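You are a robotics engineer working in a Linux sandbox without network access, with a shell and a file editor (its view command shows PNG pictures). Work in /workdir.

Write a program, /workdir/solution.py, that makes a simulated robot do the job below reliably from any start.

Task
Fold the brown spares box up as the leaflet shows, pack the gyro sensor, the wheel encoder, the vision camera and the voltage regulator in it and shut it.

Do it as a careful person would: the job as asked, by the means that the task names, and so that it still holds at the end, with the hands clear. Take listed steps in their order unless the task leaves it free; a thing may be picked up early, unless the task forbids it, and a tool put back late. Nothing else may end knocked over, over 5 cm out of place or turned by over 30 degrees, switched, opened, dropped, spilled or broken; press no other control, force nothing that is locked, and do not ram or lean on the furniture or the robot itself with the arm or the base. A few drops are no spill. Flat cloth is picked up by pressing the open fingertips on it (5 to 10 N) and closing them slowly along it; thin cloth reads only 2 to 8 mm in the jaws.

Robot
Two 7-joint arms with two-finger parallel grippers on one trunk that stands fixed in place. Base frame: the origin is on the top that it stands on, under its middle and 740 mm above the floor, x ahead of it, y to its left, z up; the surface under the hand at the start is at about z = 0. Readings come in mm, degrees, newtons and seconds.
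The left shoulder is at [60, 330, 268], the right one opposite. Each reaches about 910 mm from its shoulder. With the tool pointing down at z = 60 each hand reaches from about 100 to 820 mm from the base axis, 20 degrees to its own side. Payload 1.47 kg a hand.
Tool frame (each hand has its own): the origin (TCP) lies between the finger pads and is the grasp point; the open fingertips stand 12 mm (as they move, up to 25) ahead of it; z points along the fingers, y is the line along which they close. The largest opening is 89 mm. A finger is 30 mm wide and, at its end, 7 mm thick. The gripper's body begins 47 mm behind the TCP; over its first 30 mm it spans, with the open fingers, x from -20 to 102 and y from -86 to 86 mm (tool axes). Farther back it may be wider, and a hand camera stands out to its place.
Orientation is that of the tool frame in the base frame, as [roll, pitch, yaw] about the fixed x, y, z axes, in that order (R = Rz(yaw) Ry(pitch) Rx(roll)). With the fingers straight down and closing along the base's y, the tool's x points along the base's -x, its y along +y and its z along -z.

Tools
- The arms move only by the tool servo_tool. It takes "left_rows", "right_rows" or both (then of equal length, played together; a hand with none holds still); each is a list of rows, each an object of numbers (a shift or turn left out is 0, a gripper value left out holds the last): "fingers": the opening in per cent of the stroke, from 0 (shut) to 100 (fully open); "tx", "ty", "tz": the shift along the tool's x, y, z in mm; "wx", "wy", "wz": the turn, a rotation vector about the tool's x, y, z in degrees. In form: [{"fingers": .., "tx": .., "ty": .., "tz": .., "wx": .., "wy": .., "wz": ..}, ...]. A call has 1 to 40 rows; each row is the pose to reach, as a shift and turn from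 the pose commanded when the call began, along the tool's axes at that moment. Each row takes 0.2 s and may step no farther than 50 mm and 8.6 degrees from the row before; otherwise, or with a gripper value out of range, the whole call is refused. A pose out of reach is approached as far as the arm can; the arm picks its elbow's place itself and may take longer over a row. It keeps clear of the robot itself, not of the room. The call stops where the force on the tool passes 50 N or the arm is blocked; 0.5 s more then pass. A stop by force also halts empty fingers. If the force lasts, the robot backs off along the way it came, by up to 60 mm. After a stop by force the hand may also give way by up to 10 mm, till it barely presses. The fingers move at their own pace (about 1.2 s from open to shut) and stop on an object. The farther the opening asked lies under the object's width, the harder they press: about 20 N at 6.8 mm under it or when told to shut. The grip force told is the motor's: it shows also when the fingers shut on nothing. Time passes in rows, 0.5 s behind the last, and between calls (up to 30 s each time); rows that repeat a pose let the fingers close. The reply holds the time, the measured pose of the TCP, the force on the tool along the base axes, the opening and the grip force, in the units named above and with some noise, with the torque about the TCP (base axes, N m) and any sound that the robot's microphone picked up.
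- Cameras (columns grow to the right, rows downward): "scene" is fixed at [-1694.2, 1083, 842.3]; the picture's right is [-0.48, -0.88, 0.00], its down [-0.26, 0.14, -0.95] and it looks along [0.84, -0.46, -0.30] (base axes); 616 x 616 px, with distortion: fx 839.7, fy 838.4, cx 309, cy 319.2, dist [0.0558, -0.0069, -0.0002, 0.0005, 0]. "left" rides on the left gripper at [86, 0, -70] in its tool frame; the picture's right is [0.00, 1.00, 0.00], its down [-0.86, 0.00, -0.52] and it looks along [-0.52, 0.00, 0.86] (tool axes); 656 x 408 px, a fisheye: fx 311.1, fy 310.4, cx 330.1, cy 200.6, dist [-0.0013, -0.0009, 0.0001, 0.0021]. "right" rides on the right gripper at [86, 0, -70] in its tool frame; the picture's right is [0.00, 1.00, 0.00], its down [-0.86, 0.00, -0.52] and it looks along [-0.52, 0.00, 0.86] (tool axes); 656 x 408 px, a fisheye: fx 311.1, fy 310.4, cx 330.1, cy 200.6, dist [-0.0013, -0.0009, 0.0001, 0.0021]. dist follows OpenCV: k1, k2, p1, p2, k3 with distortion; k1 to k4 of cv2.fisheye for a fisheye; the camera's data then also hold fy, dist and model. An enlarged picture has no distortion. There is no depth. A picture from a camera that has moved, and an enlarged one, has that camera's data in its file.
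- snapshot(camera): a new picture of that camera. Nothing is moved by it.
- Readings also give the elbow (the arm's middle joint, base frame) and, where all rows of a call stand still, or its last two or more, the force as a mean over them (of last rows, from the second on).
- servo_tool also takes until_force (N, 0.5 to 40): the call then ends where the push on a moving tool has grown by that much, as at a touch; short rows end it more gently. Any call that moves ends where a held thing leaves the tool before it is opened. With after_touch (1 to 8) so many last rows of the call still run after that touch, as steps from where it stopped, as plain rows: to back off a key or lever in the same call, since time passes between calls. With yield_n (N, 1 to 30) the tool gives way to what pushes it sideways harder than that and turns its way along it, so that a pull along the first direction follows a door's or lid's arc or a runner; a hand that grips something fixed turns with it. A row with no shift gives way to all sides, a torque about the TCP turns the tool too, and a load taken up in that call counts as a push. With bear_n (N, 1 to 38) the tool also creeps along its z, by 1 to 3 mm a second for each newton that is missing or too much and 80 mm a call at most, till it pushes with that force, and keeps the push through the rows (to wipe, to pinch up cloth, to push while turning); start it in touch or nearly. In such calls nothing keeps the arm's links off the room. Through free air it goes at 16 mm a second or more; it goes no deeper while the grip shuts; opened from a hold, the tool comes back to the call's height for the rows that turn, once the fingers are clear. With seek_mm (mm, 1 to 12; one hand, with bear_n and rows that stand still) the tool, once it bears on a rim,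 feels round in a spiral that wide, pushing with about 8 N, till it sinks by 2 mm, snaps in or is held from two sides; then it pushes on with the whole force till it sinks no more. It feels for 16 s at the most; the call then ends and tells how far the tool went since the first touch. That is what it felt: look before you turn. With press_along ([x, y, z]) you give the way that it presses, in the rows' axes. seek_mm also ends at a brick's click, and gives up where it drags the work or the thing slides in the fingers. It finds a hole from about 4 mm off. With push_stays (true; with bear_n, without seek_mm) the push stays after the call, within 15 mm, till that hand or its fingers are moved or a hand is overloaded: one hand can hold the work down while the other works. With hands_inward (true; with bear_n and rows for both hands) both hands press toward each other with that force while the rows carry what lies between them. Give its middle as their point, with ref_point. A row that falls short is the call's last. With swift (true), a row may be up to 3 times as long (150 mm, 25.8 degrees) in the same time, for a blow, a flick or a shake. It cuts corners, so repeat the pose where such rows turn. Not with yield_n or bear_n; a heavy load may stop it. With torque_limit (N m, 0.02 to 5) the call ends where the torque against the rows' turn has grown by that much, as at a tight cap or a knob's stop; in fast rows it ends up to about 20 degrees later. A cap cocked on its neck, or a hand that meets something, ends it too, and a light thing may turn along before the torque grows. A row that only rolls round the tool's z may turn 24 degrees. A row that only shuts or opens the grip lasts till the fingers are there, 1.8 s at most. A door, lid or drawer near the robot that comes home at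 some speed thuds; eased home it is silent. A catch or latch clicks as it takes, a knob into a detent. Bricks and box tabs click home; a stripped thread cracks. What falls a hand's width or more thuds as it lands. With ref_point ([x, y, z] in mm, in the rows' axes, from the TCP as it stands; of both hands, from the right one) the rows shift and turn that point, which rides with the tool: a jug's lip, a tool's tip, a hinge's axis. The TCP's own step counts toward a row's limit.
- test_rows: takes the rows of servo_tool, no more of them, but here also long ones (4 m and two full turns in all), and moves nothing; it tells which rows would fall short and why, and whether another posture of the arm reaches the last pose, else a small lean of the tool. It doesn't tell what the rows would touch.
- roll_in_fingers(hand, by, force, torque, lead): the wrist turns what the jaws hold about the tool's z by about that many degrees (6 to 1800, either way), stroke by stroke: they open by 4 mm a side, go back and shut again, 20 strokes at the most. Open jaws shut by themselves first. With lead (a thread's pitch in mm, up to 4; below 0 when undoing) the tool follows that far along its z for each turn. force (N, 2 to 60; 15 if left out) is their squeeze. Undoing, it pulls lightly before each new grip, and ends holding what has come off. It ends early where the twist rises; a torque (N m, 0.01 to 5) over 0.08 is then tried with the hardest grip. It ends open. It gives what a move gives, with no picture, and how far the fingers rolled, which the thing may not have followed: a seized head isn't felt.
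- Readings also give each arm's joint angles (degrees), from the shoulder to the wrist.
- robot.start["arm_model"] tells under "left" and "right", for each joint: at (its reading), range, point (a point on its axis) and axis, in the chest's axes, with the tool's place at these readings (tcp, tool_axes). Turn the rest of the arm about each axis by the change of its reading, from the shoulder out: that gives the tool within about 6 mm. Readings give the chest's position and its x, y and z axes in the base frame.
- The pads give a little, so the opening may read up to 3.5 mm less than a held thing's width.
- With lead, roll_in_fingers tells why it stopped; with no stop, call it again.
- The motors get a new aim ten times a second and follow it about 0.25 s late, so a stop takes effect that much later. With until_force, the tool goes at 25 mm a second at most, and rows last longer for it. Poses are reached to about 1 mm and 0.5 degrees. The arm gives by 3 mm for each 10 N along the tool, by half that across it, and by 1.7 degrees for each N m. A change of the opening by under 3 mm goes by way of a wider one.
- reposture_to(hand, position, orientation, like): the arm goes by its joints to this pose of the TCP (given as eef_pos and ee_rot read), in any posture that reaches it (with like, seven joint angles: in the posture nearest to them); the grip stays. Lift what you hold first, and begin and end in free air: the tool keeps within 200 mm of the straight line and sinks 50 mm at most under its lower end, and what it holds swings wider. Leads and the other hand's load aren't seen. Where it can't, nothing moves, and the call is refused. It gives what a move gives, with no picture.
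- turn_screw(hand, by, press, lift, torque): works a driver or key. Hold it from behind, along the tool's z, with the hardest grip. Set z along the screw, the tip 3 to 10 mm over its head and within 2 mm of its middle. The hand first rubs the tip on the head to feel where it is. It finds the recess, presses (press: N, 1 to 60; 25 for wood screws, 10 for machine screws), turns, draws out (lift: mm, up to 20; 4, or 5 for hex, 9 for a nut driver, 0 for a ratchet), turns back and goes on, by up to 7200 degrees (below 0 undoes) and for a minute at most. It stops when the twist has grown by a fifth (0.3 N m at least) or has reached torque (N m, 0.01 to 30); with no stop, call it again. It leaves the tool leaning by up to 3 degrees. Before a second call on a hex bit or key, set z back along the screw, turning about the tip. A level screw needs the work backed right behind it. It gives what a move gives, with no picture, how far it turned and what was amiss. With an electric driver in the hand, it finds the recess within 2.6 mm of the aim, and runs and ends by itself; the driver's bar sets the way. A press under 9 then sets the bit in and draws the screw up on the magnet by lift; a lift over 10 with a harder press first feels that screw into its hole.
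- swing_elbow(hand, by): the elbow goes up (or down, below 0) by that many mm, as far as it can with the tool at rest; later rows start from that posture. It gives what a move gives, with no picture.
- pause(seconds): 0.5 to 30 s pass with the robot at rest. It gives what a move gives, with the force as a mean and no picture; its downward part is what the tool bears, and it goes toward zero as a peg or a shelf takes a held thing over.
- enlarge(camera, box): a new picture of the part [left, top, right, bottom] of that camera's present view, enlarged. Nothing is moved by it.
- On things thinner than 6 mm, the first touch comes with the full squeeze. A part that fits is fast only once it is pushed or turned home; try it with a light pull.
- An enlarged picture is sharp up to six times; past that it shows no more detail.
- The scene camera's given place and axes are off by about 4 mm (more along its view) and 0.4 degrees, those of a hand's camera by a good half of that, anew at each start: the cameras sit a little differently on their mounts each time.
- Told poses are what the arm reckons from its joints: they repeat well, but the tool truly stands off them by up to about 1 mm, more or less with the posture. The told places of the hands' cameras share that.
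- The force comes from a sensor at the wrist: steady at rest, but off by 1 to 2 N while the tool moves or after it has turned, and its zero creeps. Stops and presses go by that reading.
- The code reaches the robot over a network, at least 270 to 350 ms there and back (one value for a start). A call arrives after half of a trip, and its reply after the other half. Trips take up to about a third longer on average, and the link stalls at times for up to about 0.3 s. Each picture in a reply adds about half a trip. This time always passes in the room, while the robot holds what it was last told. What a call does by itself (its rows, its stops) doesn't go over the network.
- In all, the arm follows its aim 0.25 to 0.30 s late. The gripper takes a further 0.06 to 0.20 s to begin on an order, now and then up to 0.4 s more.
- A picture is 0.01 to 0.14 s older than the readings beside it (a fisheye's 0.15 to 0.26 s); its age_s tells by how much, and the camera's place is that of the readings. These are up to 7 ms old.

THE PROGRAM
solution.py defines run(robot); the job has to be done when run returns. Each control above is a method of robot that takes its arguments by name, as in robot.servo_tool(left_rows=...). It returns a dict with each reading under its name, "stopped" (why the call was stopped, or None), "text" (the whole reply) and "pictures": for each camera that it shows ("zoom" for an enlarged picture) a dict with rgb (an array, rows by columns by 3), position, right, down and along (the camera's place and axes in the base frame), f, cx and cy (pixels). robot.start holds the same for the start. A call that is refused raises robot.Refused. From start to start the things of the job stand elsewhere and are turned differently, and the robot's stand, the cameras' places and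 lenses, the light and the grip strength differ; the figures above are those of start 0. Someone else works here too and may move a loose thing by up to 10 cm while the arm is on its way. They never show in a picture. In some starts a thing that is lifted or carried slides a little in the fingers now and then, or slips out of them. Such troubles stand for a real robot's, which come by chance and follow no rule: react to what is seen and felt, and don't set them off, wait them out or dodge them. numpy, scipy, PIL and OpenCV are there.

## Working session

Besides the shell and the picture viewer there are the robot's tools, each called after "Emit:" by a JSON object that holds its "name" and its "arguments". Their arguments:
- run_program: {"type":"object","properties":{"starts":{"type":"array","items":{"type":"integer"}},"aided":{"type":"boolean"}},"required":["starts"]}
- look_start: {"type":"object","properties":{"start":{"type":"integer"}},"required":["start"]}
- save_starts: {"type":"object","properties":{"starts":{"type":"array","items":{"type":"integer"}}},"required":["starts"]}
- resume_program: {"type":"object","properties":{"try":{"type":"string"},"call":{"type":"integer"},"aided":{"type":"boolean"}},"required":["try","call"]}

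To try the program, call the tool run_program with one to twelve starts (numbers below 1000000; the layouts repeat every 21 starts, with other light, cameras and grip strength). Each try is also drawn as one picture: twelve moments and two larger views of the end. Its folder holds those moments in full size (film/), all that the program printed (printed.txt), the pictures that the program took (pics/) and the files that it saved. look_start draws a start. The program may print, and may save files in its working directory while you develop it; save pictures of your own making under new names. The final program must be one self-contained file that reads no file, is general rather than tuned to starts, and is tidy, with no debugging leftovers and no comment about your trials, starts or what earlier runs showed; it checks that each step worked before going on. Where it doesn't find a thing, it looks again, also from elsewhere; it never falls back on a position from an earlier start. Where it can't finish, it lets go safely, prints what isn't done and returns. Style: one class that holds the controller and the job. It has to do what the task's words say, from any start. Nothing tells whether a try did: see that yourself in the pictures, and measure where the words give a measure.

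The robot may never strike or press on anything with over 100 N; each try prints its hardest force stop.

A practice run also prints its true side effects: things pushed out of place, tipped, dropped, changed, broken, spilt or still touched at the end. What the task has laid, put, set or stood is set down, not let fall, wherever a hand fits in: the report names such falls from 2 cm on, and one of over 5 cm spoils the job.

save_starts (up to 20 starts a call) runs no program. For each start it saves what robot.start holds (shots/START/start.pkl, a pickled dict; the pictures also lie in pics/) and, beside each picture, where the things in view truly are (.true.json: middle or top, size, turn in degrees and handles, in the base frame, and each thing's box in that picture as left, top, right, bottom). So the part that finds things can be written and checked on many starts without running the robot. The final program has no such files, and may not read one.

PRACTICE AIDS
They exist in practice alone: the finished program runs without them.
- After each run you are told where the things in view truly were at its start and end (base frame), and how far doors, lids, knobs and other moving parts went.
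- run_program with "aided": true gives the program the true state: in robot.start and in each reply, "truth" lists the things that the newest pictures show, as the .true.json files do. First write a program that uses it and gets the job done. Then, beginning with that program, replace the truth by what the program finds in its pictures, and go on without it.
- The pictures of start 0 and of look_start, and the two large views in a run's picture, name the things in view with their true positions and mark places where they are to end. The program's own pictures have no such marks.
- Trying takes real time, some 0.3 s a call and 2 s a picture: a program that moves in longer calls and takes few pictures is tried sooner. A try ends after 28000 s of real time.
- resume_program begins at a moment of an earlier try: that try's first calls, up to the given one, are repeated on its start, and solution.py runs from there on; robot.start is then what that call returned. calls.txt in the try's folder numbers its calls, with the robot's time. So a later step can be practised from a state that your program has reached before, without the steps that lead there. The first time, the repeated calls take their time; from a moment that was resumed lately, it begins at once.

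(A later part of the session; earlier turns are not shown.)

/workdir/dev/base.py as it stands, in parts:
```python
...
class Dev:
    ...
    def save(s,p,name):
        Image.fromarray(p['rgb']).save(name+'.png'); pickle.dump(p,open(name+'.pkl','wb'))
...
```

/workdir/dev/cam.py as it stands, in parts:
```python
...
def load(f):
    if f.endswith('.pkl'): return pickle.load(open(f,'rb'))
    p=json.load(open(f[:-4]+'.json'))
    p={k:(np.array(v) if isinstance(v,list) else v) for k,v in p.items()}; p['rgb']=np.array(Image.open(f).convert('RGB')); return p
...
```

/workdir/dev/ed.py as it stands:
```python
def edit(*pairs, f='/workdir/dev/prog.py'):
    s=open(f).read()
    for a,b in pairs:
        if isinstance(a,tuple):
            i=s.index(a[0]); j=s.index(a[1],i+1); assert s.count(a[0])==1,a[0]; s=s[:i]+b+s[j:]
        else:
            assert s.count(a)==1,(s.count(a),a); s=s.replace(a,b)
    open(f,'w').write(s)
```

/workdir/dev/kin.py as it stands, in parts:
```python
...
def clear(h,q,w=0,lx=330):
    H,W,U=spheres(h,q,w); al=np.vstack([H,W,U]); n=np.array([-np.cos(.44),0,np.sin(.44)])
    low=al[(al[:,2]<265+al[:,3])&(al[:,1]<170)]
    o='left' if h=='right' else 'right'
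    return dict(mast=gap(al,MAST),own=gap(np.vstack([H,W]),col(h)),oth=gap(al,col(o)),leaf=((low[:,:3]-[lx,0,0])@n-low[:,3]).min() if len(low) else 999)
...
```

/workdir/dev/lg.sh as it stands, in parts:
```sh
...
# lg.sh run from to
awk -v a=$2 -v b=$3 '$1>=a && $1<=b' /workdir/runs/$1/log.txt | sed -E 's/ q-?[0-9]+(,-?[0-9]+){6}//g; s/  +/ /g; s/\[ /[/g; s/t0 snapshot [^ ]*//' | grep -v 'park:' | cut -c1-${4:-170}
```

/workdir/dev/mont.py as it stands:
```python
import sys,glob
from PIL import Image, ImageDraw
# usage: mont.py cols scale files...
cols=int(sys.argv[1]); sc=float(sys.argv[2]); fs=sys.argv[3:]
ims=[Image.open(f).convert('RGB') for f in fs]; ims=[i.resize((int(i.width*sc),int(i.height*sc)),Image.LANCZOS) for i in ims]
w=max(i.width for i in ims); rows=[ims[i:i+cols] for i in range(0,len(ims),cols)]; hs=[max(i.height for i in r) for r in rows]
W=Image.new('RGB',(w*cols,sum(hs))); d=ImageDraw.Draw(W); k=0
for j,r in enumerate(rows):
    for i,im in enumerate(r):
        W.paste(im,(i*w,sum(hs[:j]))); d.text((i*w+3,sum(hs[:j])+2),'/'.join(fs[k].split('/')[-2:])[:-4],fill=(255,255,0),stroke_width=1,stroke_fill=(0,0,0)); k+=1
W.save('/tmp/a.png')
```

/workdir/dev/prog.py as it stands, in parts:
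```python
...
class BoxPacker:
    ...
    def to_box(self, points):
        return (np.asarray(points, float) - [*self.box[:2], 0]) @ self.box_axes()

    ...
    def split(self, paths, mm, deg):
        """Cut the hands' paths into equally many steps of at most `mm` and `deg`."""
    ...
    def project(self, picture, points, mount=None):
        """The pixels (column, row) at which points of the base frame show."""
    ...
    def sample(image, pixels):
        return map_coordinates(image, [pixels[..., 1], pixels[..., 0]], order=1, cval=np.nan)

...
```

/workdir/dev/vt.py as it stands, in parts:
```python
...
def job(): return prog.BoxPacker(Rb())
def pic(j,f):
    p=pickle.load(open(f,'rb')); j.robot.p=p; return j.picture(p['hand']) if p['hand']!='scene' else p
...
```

View /tmp/a.png

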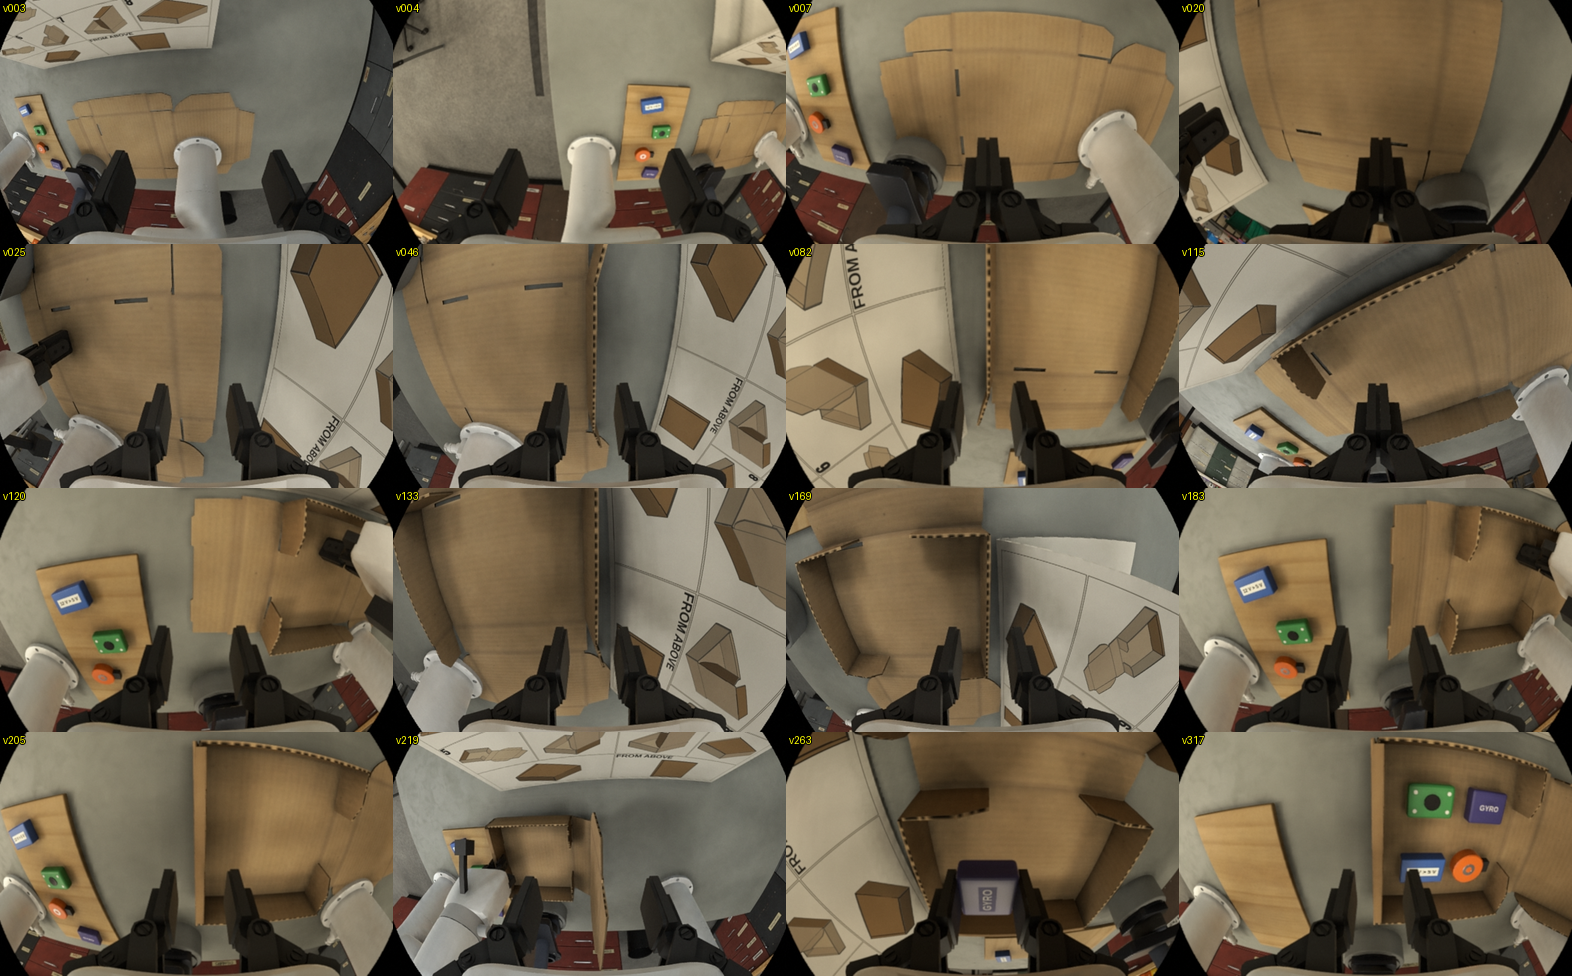

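```bash
cd /workdir && for r in 071_start8 071_start22 071_start24; do echo $r; grep -E 'lift_edge' runs/$r/log.txt | sed -E 's/ q-?[0-9]+(,-?[0-9]+){6}//g; s/  +/ /g' | cut -c1-220; done
```

```text
071_start8
25 t52 lift_edge:331/fold_side:362 r [117. 22.1 1.1] F[ 9.2 -4.7 9.6] w41.6 g5
26 t55 lift_edge:336/fold_side:362 r [109. 22.4 23.4] F[11. -2.6 2.2] w41.9 g6
62 t148 lift_edge:331/fold_side:362 r [-117.8 -1. 1.1] F[-8.8 -5.2 13.3] w41.9 g6
63 t150 lift_edge:336/fold_side:362 r [-112.5 -2.3 20.8] F[-11.9 -1.9 1.5] w41.9 g6
121 t297 lift_edge:331/ease_front_strip:434 r [ 1.2 -158. 1.1] F[ 0.4 -2.9 2. ] w45.2 g1 STOP stopped in row 13 (right hand): the force on the tool passed its limit at 50 N (the readin ['stops so far: 1, the hardest at 5
071_start22
26 t55 lift_edge:331/fold_side:362 r [117.3 -21.7 0.8] F[11.1 3.2 10.2] w41.5 g6
27 t57 lift_edge:336/fold_side:362 r [110.4 -21.8 24. ] F[14.5 2. 3.8] w42.0 g7
62 t144 lift_edge:331/fold_side:362 l [-117.1 -1.4 0.9] F[-5.4 -1.4 8.8] w42.0 g6
63 t146 lift_edge:336/fold_side:362 l [-111.6 -2. 20.1] F[-9. 2.7 -3.2] w42.5 g6
121 t292 lift_edge:331/ease_front_strip:434 l [ 1.6 -158.3 0.6] F[ 3.5 -12. 17.8] w42.8 g9
122 t296 lift_edge:336/ease_front_strip:434 l [ 0.7 -129.7 45. ] F[ 5. 2.4 -4.8] w40.0 g0
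123 t299 lift_edge:331/ease_front_strip:434 l [ 1.6 -156.3 0.7] F[ 4.9 -8.5 14.9] w42.5 g6
124 t303 lift_edge:336/ease_front_strip:434 l [ 0.8 -130.8 43.6] F[ 4.7 -1.7 -3. ] w40.8 g1
071_start24
34 t66 lift_edge:331/fold_side:362 r [117. 23.3 1. ] F[11. -3.4 8.9] w42.9 g6
35 t68 lift_edge:336/fold_side:362 r [110.3 23.5 24. ] F[12.9 -0.3 2. ] w42.2 g7
70 t160 lift_edge:331/fold_side:362 r [-117. -1. 1.5] F[-8.2 -1.7 11.4] w41.4 g5
71 t162 lift_edge:336/fold_side:362 r [-111.5 -1.6 21. ] F[-12.4 0.9 0.4] w42.2 g6
129 t309 lift_edge:331/ease_front_strip:434 r [ 0.7 -158.1 0.7] F[ -1.9 -17. 25.7] w43.7 g11
130 t312 lift_edge:336/ease_front_strip:434 r [ -1.2 -133.7 44.7] F[-2.3 -6.4 4.8] w40.7 g4
```

```bash
cd /workdir/runs && python3 - <<'E'
import glob,re
fs=[]
for r in ('071_start22','071_start24','070_start4','067_start16','063_start9'):
    l=[x for x in open(r+'/log.txt') if 'see_parts' in x]
    print(r,len(l))
    fs+=['%s/v%03d.png'%(r,int(x.split()[0])) for x in l if 'carry_part' in x or 'search' in x][:4]
import os
os.system('python3 ../dev/mont.py 4 0.6 '+' '.join(fs))
E
```

```text
071_start22 9
071_start24 13
070_start4 9
067_start16 9
063_start9 11
```

View /tmp/a.png

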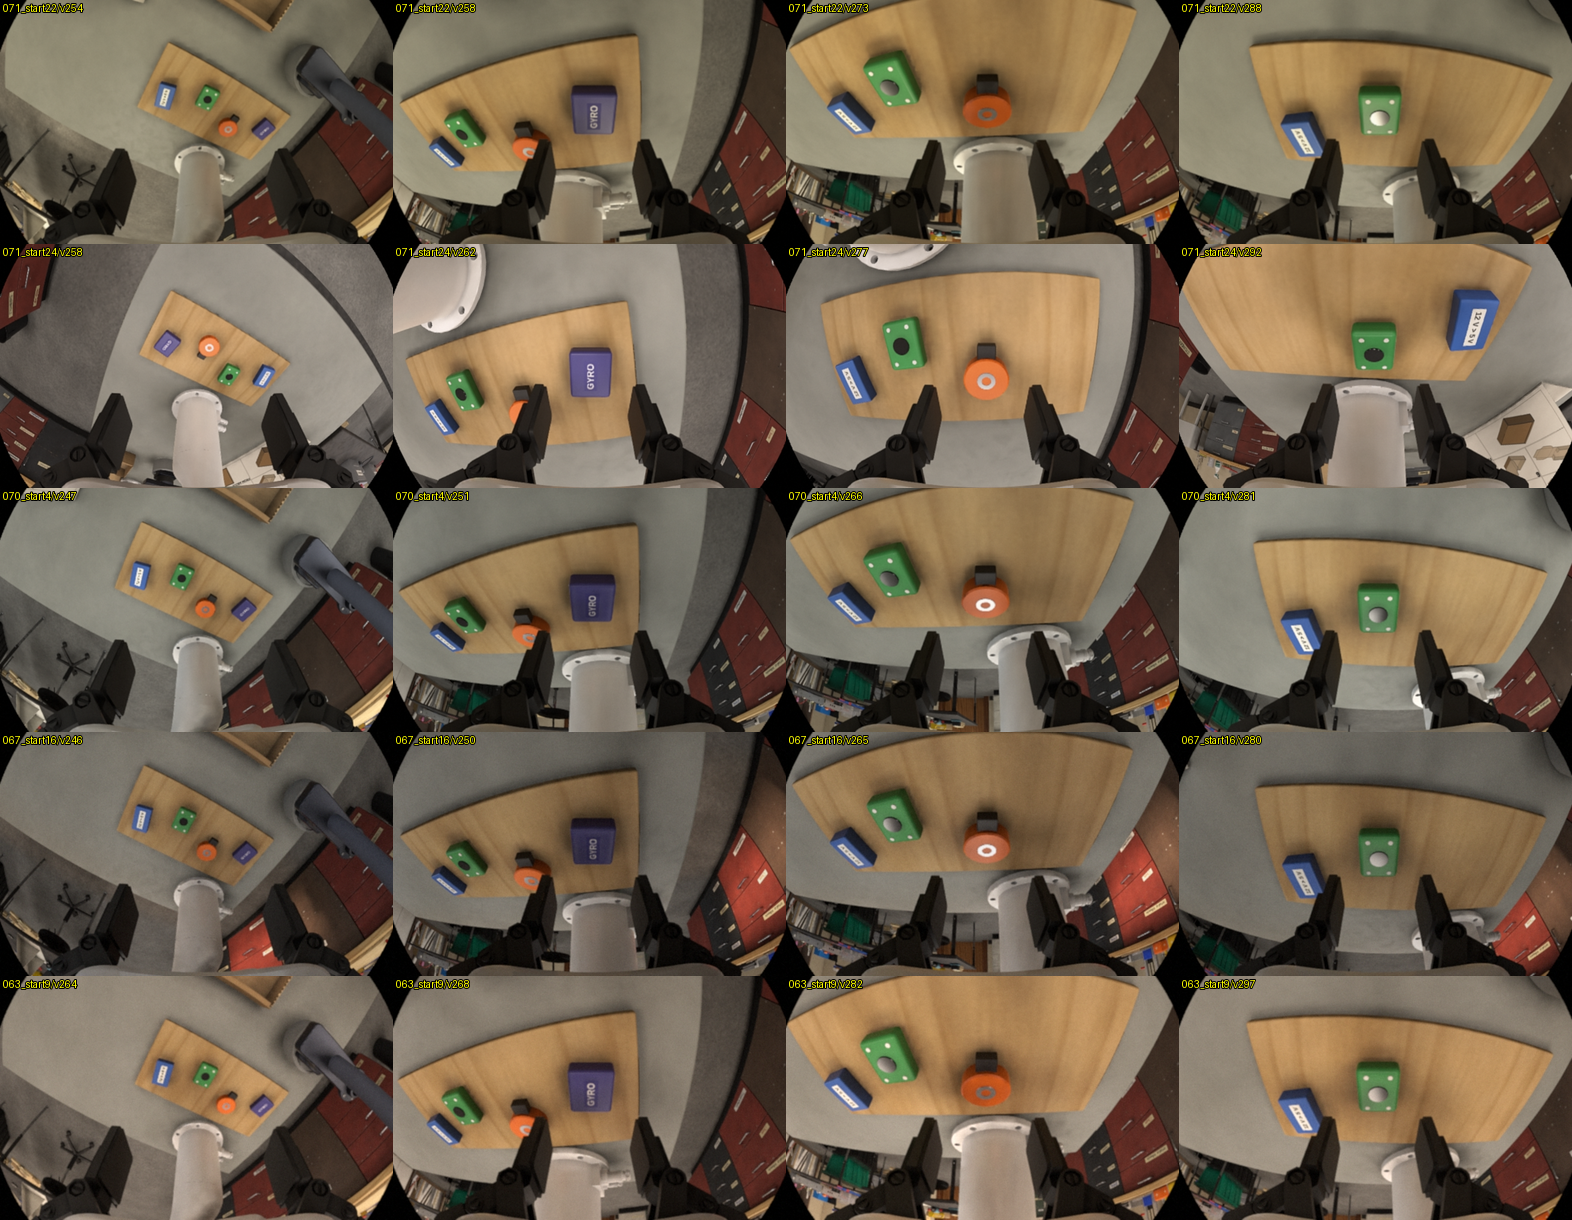

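```bash
cd /workdir/dev && python3 - <<'E'
from ed import edit
edit(("""    SLOTS = [(39, 33)""","""    # Their colours: the range of hue and the least saturation.
    COLOURS = {'gyro sensor': (234, 285, 0.16), 'wheel encoder': (8, 26.5, 0.55),
               'vision camera': (80, 160, 0.18), 'voltage regulator': (200, 234, 0.28)}
    SLOTS = [(39, 33)"""),
("""    # ------------------------------------------------------------------ holding and moving the box
""","""    # ------------------------------------------------------------------ seeing the parts

    def on_level(self, picture, pixels, height):
        \"\"\"The (x, y) of the points at that height which show at these pixels.\"\"\"
        offset = (pixels - [picture['cx'], picture['cy']]) / [picture['f'], picture['fy']]
        radius = np.linalg.norm(offset, axis=1, keepdims=True) + 1e-9
        angle = radius / np.polyval([*picture['dist'][::-1], 1], radius ** 2)
        mount = Rotation.from_rotvec(self.mounts[picture['hand']][3:], degrees=True)
        rays, eye = mount.apply(np.c_[offset / radius * np.sin(angle), np.cos(angle)]) @ picture['axes'], self.eye(picture)
        return eye[:2] + rays[:, :2] * (height - eye[2]) / np.minimum(rays[:, 2:], -0.05)

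    def in_box(self, place):
        return (np.abs(self.to_box([*place[:2], 0])[:2]) < [75, 65]).all()

    def measure_part(self, picture, name, outline):
        \"\"\"How far a patch of colour is from the part's size, and its place: x, y, the height it rests at, yaw.\"\"\"
        length, width, height = self.PARTS[name]
        around = outline + 0.5 * (outline - outline.mean(axis=0))
        on_brown = np.mean(self.sample(picture['brown'] / picture['light'], around) > self.CARD_TINT) > 0.4
        floor = 3 if self.in_box(self.on_level(picture, outline, 12).mean(axis=0)) else 9 * on_brown
        middle, sides, yaw = cv2.minAreaRect(np.float32(self.on_level(picture, outline, floor + height / 2)))
        sight = [*middle, floor + height / 2] - self.eye(picture)
        sides = sides - (height - 4) * np.abs(sight[:2] / sight[2] @ [[cos(yaw), -sin(yaw)], [sin(yaw), cos(yaw)]])
        yaw += 90 * (sides[1] > sides[0])
        if name == 'wheel encoder':
            length, turns = width, np.arange(0, 360, 5)
            plugs = np.c_[middle + 25 * np.c_[cos(turns), sin(turns)], np.full(len(turns), floor + 10)]
            shade = np.nan_to_num(self.sample(picture['rgb'][..., 0], self.project(picture, plugs)), nan=255)
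            yaw = turns[gaussian_filter1d(shade, 2, mode='wrap').argmin()]
        return np.abs(np.sort(sides) - [width, length]).max(), np.array([*middle, floor, yaw])

    def see_parts(self, hand):
        \"\"\"Note the places of the parts that a hand's camera shows whole, and return their names.\"\"\"
        picture, seen = self.picture(hand), []
        smooth = cv2.GaussianBlur(np.float32(picture['rgb']), (3, 3), 0)
        hue, saturation, value = cv2.split(cv2.cvtColor(smooth, cv2.COLOR_RGB2HSV))
        for name, (low, high, least) in self.COLOURS.items():
            mask = np.uint8((low < hue) & (hue < high) & (saturation > least) & (value > 25))
            mask = cv2.morphologyEx(mask, cv2.MORPH_OPEN, np.ones((3, 3), np.uint8))
            fits = [self.measure_part(picture, name, cv2.convexHull(outline)[:, 0])
                    for outline in cv2.findContours(mask, cv2.RETR_EXTERNAL, cv2.CHAIN_APPROX_SIMPLE)[0]
                    if cv2.contourArea(outline) > 200]
            misfit, place = min(fits, key=lambda fit: fit[0], default=(np.inf, None))
            if misfit < 7:
                self.parts[name] = place
                seen.append(name)
        return seen

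    # ------------------------------------------------------------------ holding and moving the box
"""))
E
cat > pt.py <<'E'
from vt import *
import os
err={}
for r in sys.argv[1:]:
    j=job(); L=[x for x in open('../runs/%s/log.txt'%r) if ' snapshot ' in x and ' scene' not in x]
    for x in L[:2]: pic(j,'../runs/%s/v%03d.pkl'%(r,int(x.split()[0])))
    mp=j.measure_part; rec={}
    def m(p,n,o):
        f=mp(p,n,o); rec.setdefault(n,[]).append(f); return f
    j.measure_part=m
    for x in L:
        if 'see_parts' not in x: continue
        n=int(x.split()[0]); p=pickle.load(open('../runs/%s/v%03d.pkl'%(r,n),'rb')); j.robot.p=p; j.box=p['box']; j.lid_side=p['lid_side']; rec.clear()
        if 'mounts' in p: j.mounts=p['mounts']
        seen=j.see_parts(p['hand']); T={t['name']:t for t in p['truth'] or [] if t['name'] in j.PARTS}; o=''
        for k in j.PARTS:
            mf=min([f[0] for f in rec.get(k,[])],default=99)
            if k in seen and k in T:
                t=T[k]; d=j.parts[k]-[*t['centre'][:2],t['foot_top_z'][0],t['yaw']]; d[3]=(d[3]+90)%180-90; err.setdefault(k,[]).append([*d,mf])
                if np.hypot(*d[:2])>6 or abs(d[2])>2 or abs(d[3])>6 or mf>4.5: o+=' %s%s m%.1f'%(k[:4],d,mf)
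            elif k in seen: o+=' FALSE %s%s m%.1f'%(k[:4],j.parts[k],mf)
            elif k in T: o+=' miss %s m%.1f'%(k[:4],mf)
        if o: print(r,n,x.split()[3].split('/')[1],o)
for k,e in err.items(): print(k,len(e),np.median(np.abs(e),0),np.percentile(np.abs(e),90,0))
E
python3 pt.py 071_start22 071_start24 070_start4 067_start16 063_start9 070_start1
```

```text
071_start22 254 search_parts:705  whee[-0.   2.2  0.  13. ] m0.4
071_start22 258 carry_part:668  miss whee m15.3 volt[17.3 11.  -9.   0.8] m3.9
071_start22 269 pack:692  gyro[-2.4 -0.2  0.   0.1] m5.5 miss whee m276.7 miss visi m99.0 miss volt m11.2
071_start22 273 carry_part:668  miss gyro m99.0 whee[-2.3  6.   0.  -2. ] m2.7
071_start22 284 pack:692  gyro[-0.5  1.   0.   0.7] m6.8 miss whee m13.3 miss visi m13.0 miss volt m10.8
071_start22 288 carry_part:668  miss gyro m99.0 miss whee m279.1
071_start22 299 pack:692  whee[-3.3  4.7  0.  20. ] m1.0 volt[-1.4 -3.3  0.   0.4] m4.9
071_start22 303 carry_part:668  miss gyro m99.0 miss whee m99.0 miss visi m510.2
071_start22 314 pack:692  whee[ -1.9   5.2   0.  -10. ] m2.0
071_start24 258 search_parts:705  whee[  1.3  -6.    0.  -12. ] m2.0
071_start24 262 carry_part:668  miss whee m26.6 volt[-6.2 -0.8  0.   1. ] m2.4
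071_start24 273 pack:692  miss whee m99.0 miss visi m99.0 miss volt m99.0
071_start24 277 carry_part:668  miss gyro m99.0
071_start24 288 pack:692  miss visi m99.0 miss volt m99.0
071_start24 292 carry_part:668  miss gyro m37.4 miss whee m99.0
071_start24 304 search_parts:705  miss gyro m99.0 miss whee m99.0
071_start24 308 carry_part:668  miss gyro m99.0 miss whee m99.0
071_start24 321 search_parts:705  miss gyro m99.0 miss whee m99.0
071_start24 325 carry_part:668  miss gyro m99.0 miss whee m99.0
071_start24 336 pack:692  whee[ -2.9  -4.    0.  -20. ] m0.9 visi[-1.6  1.7  0.   0.1] m4.6 miss volt m99.0
071_start24 341 carry_part:668  miss gyro m99.0 miss whee m99.0 miss visi m99.0
070_start4 247 search_parts:699  whee[-2.1  8.5  0.   8. ] m2.4
070_start4 251 carry_part:662  miss whee m9.1
070_start4 262 pack:686  gyro[-0.4  3.1  0.   0.1] m6.6 miss whee m277.8 miss visi m10.1 volt[ 1.   6.2  0.  -3.3] m4.4
070_start4 266 carry_part:662  miss gyro m99.0 whee[-1.   7.8  0.  -2. ] m3.9
070_start4 277 pack:686  gyro[2.  3.2 0.  0.2] m5.4 whee[ -0.7   7.1   0.  -45. ] m2.5 miss visi m11.4 miss volt m268.8
070_start4 281 carry_part:662  miss gyro m99.0 miss whee m99.0
070_start4 292 pack:686  whee[-1.6  6.2  0.  20. ] m1.2
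070_start4 296 carry_part:662  miss gyro m99.0 miss whee m99.0 miss visi m99.0
070_start4 307 pack:686  whee[-0.3  6.5  0.  -5. ] m2.1
067_start16 246 search_parts:697  whee[-1.7  9.3  0.   8. ] m3.0
067_start16 250 carry_part:660  miss whee m7.7 visi[-1.9  3.9  0.  -0.8] m4.5 volt[18.4 16.7 -9.   0.5] m5.9
067_start16 261 pack:684  miss gyro m7.1 miss whee m277.7 miss visi m13.0 volt[ 0.2  5.9  0.  -2.3] m4.6
067_start16 265 carry_part:660  miss gyro m99.0 miss whee m9.6
067_start16 276 pack:684  gyro[-1.   5.9  0.   0.4] m5.6 whee[ -2.5   9.3   0.  -30. ] m6.8 miss visi m11.7 miss volt m1807.0
067_start16 280 carry_part:660  miss gyro m99.0 miss whee m99.0
067_start16 291 pack:684  whee[-3.2 10.1  0.  15. ] m1.7
067_start16 295 carry_part:660  miss gyro m99.0 miss whee m99.0 miss visi m99.0
067_start16 306 pack:684  whee[-2.5 10.4  0.  -5. ] m1.5
063_start9 264 search_parts:690  whee[-0.2  5.5  0.  13. ] m1.4
063_start9 268 carry_part:653  miss whee m14.0 volt[6.  2.9 0.  1.9] m3.2
063_start9 278 pack:677  gyro[-0.5  2.1  0.  -0.3] m5.9 miss whee m277.2 miss visi m99.0 volt[ 0.9  8.1  0.  -5.2] m6.3
063_start9 282 carry_part:653  miss gyro m99.0 whee[-0.8  7.5  0.   3. ] m4.2 volt[17.4 12.1 -9.   1.1] m5.6
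063_start9 293 pack:677  gyro[1.8 1.5 0.  0.1] m4.5 miss visi m10.6 volt[ 3.6  6.5  0.  -3.7] m5.2
063_start9 297 carry_part:653  miss gyro m99.0 miss whee m278.3
063_start9 308 pack:677  whee[-2.7  4.7  0.  15. ] m1.4 volt[ 0.3  6.2  0.  -0.2] m3.3
063_start9 312 carry_part:653  miss gyro m99.0 miss whee m99.0 miss visi m99.0
063_start9 325 search_parts:690  miss gyro m99.0 miss whee m99.0 miss visi m99.0
063_start9 329 carry_part:653  miss gyro m99.0 miss whee m99.0 miss visi m20.3
070_start1 247 search_parts:699  whee[ 1.   0.9  0.  13. ] m0.5
070_start1 251 carry_part:662  miss whee m12.5 volt[17.5 12.2 -9.   1.1] m4.9
070_start1 262 pack:686  gyro[-0.7  1.2  0.   0.2] m5.0 miss whee m276.1 miss visi m99.0 volt[-0.4 -5.7  0.  -0.4] m5.3
070_start1 266 carry_part:662  miss gyro m99.0 whee[-1.   6.7  0.  -2. ] m2.1 volt[13.3 12.8 -9.   1.3] m4.2
070_start1 277 pack:686  gyro[1.1 2.5 0.  0.1] m6.6 miss whee m8.2 miss visi m13.0 miss volt m8.7
070_start1 281 carry_part:662  miss gyro m99.0 miss whee m278.8 visi[-0.9 -0.7  0.   0.3] m4.5
070_start1 292 pack:686  whee[-1.7  5.4  0.  15. ] m1.4
070_start1 296 carry_part:662  miss gyro m99.0 miss whee m99.0 miss visi m436.2
070_start1 307 pack:686  whee[ -0.8   5.6   0.  -20. ] m1.9 volt[-1.3  2.2  0.   0.2] m4.6
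gyro sensor 35 [1.1 1.4 0.  0.2 2.9] [2.1 3.4 0.  0.4 5.8]
wheel encoder 27 [ 1.3  5.6  0.  10.   2. ] [ 2.8  9.3  0.  20.   3.4]
vision camera 40 [1.  1.3 0.  0.2 3.4] [2.2 2.9 0.  0.7 4.3]
voltage regulator 52 [1.2 2.1 0.  0.3 2.7] [6.2 8.  0.  2.  4.9]
```

```bash
cd /workdir/dev && cat > /tmp/t.py <<'E'
from vt import *
out=[]
for r,n in (('067_start16',265),('070_start4',266),('071_start22',273),('071_start24',277),('067_start16',306),('071_start22',314),('070_start4',247),('071_start24',336)):
    j=job(); L=[x for x in open('../runs/%s/log.txt'%r) if ' snapshot ' in x and ' scene' not in x]
    for x in L[:2]: pic(j,'../runs/%s/v%03d.pkl'%(r,int(x.split()[0])))
    p=pic(j,'../runs/%s/v%03d.pkl'%(r,n)); t=[t for t in p['truth'] if t['name']=='wheel encoder'][0]
    c=j.project(p,np.array(t['centre'])).astype(int); sl=np.s_[c[1]-60:c[1]+60,c[0]-60:c[0]+60]
    h,s,v=cv2.split(cv2.cvtColor(cv2.GaussianBlur(np.float32(p['rgb']),(3,3),0),cv2.COLOR_RGB2HSV))
    cm=lambda a:cv2.applyColorMap(np.uint8(np.clip(a,0,1)*255),cv2.COLORMAP_TURBO)[...,::-1]
    out.append(np.vstack([np.uint8(np.clip(p['rgb'][sl],0,255)),cm(h[sl]/50),cm(s[sl])]))
    m=(h[sl]<26)&(s[sl]>.3)&(v[sl]>80); b=(h[sl]>=26)&(s[sl]>.25)&(v[sl]>40)
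    print(r,n,j.greys[p['hand']]*100,np.percentile(h[sl][m],[2,20,50,80,98]),np.percentile(s[sl][m]*100,[2,20,50,98]),'bg',np.percentile(h[sl][b],[2,20,50]),np.percentile(100*s[sl][b],[2,50,98]))
Image.fromarray(cv2.resize(np.hstack(out),None,fx=1.5,fy=1.5)).save('/tmp/a.png')
E
PYTHONPATH=. python3 /tmp/t.py
```

```text
Traceback (most recent call last):
  File "/tmp/t.py", line 1, in <module>
    from vt import *
  File "/workdir/dev/vt.py", line 2, in <module>
    import sys,glob,pickle,time,re,numpy as np,cv2
ModuleNotFoundError: No module named 'cv2'
```

View /tmp/a.png

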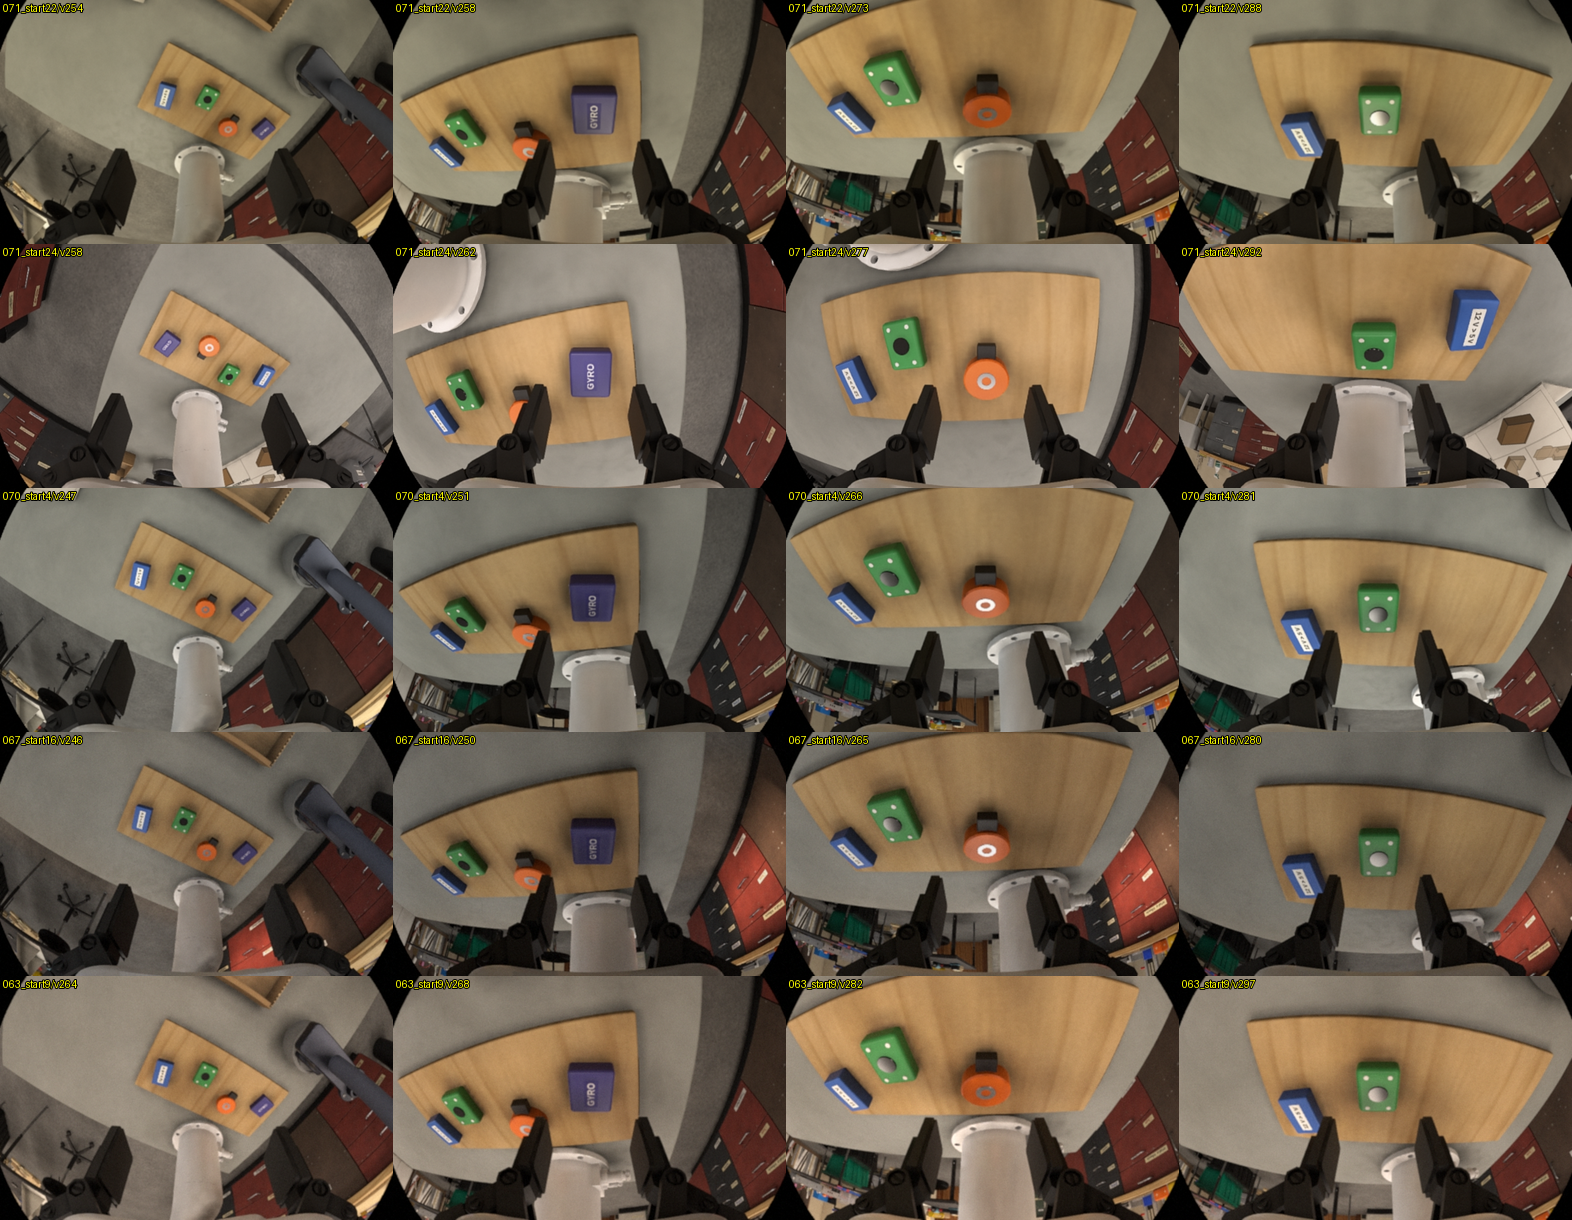

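```bash
cd /workdir/dev && rm /tmp/a.png; python3 - < /tmp/t.py
```

```text
067_start16 265 [108.1 100.   90.4] [12.4 15.  16.3 20.1 24.5] [36.3 45.6 50.7 84.9] bg [28.4 32.1 33.6] [30.7 35.8 42.4]
070_start4 266 [102.5 100.   92.1] [12.8 15.6 16.7 21.1 24.5] [40.6 54.  57.8 87.6] bg [28.4 31.5 32.4] [34.4 39.6 44.6]
071_start22 273 [107.  100.   83.8] [16.8 19.6 21.4 22.1 24.9] [42.  68.4 78.4 88.5] bg [28.2 32.1 33. ] [33.2 40.4 49.2]
071_start24 277 [107.3 100.   92.2] [17.8 20.7 21.7 22.4 25. ] [41.6 61.9 65.5 79.9] bg [28.6 33.2 34.4] [34.9 37.6 45.2]
067_start16 306 [108.1 100.   90.4] [15.6 19.8 20.4 21.1 24.5] [42.1 66.  69.2 74.3] bg [28.6 31.4 32.7] [29.8 32.7 37.9]Traceback (most recent call last):
  File "<stdin>", line 10, in <module>
  File "<stdin>", line 9, in <lambda>
TypeError: 'NoneType' object is not subscriptable
```

View /tmp/a.png

```text
The path /tmp/a.png does not exist. Please provide a valid path.
```

```bash
cd /workdir/dev && sed -i "s/(8, 26.5, 0.55)/(9, 26, 0.36)/" prog.py && cat > /tmp/t.py <<'E'
from vt import *
import prog
S={}
for r in '071_start22 071_start24 070_start4 067_start16 063_start9 070_start1'.split():
    j=job(); L=[x for x in open('../runs/%s/log.txt'%r) if ' snapshot ' in x and ' scene' not in x]
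    for x in L[:2]: pic(j,'../runs/%s/v%03d.pkl'%(r,int(x.split()[0])))
    for x in L:
        if 'see_parts' not in x: continue
        n=int(x.split()[0]); p=pickle.load(open('../runs/%s/v%03d.pkl'%(r,n),'rb')); j.robot.p=p; j.box=p['box']; j.lid_side=p['lid_side']
        kind=x.split()[3].split('/')[1][:5]
        def tr(f,e,a):
            if f.f_code.co_name=='measure_part' and e=='return' and a[0]<9:
                l=f.f_locals; c=l['outline'].mean(0)
                if kind!='carry' or abs(c[0]-330)<40: S.setdefault((l['name'],kind),[]).append(np.sort(l['sides'])-[l['width'],l['length']])
        sys.setprofile(tr); j.see_parts(p['hand']); sys.setprofile(None)
for k in sorted(S): print(k,len(S[k]),np.min(S[k],0),np.median(S[k],0),np.max(S[k],0))
E
python3 - < /tmp/t.py
```

```text
('gyro sensor', 'carry') 6 [ 0.7 -3.5] [ 0.9 -2.9] [ 1.6 -1.6]
('gyro sensor', 'pack:') 24 [-3.7 -7.1] [-0.7 -2.8] [1.3 1. ]
('gyro sensor', 'searc') 6 [-3.7 -3.4] [-3.4 -3. ] [-1.8 -2.3]
('vision camera', 'carry') 8 [ 0.5 -4.5] [ 1.  -3.2] [ 1.6 -2.5]
('vision camera', 'pack:') 12 [-2.4 -4.6] [-0.1 -3.5] [ 1.9 -2.1]
('vision camera', 'searc') 8 [-3.2 -3.3] [-1.6 -2.9] [ 0.2 -1.8]
('voltage regulator', 'carry') 7 [ 0.6 -1.7] [ 1. -1.] [2.8 0.7]
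('voltage regulator', 'pack:') 17 [-5.8 -8.7] [-3.2 -3.5] [2.3 0.5]
('voltage regulator', 'searc') 9 [-2.5 -3.2] [-1.5 -2.2] [1.2 2.3]
('wheel encoder', 'carry') 6 [-1.4  2.5] [-0.7  2.8] [0.7 4.4]
('wheel encoder', 'pack:') 18 [-1.6  0.8] [0.  2.4] [2.  4.1]
('wheel encoder', 'searc') 6 [-0.5  0.4] [0.4 1.2] [1.  2.2]
```

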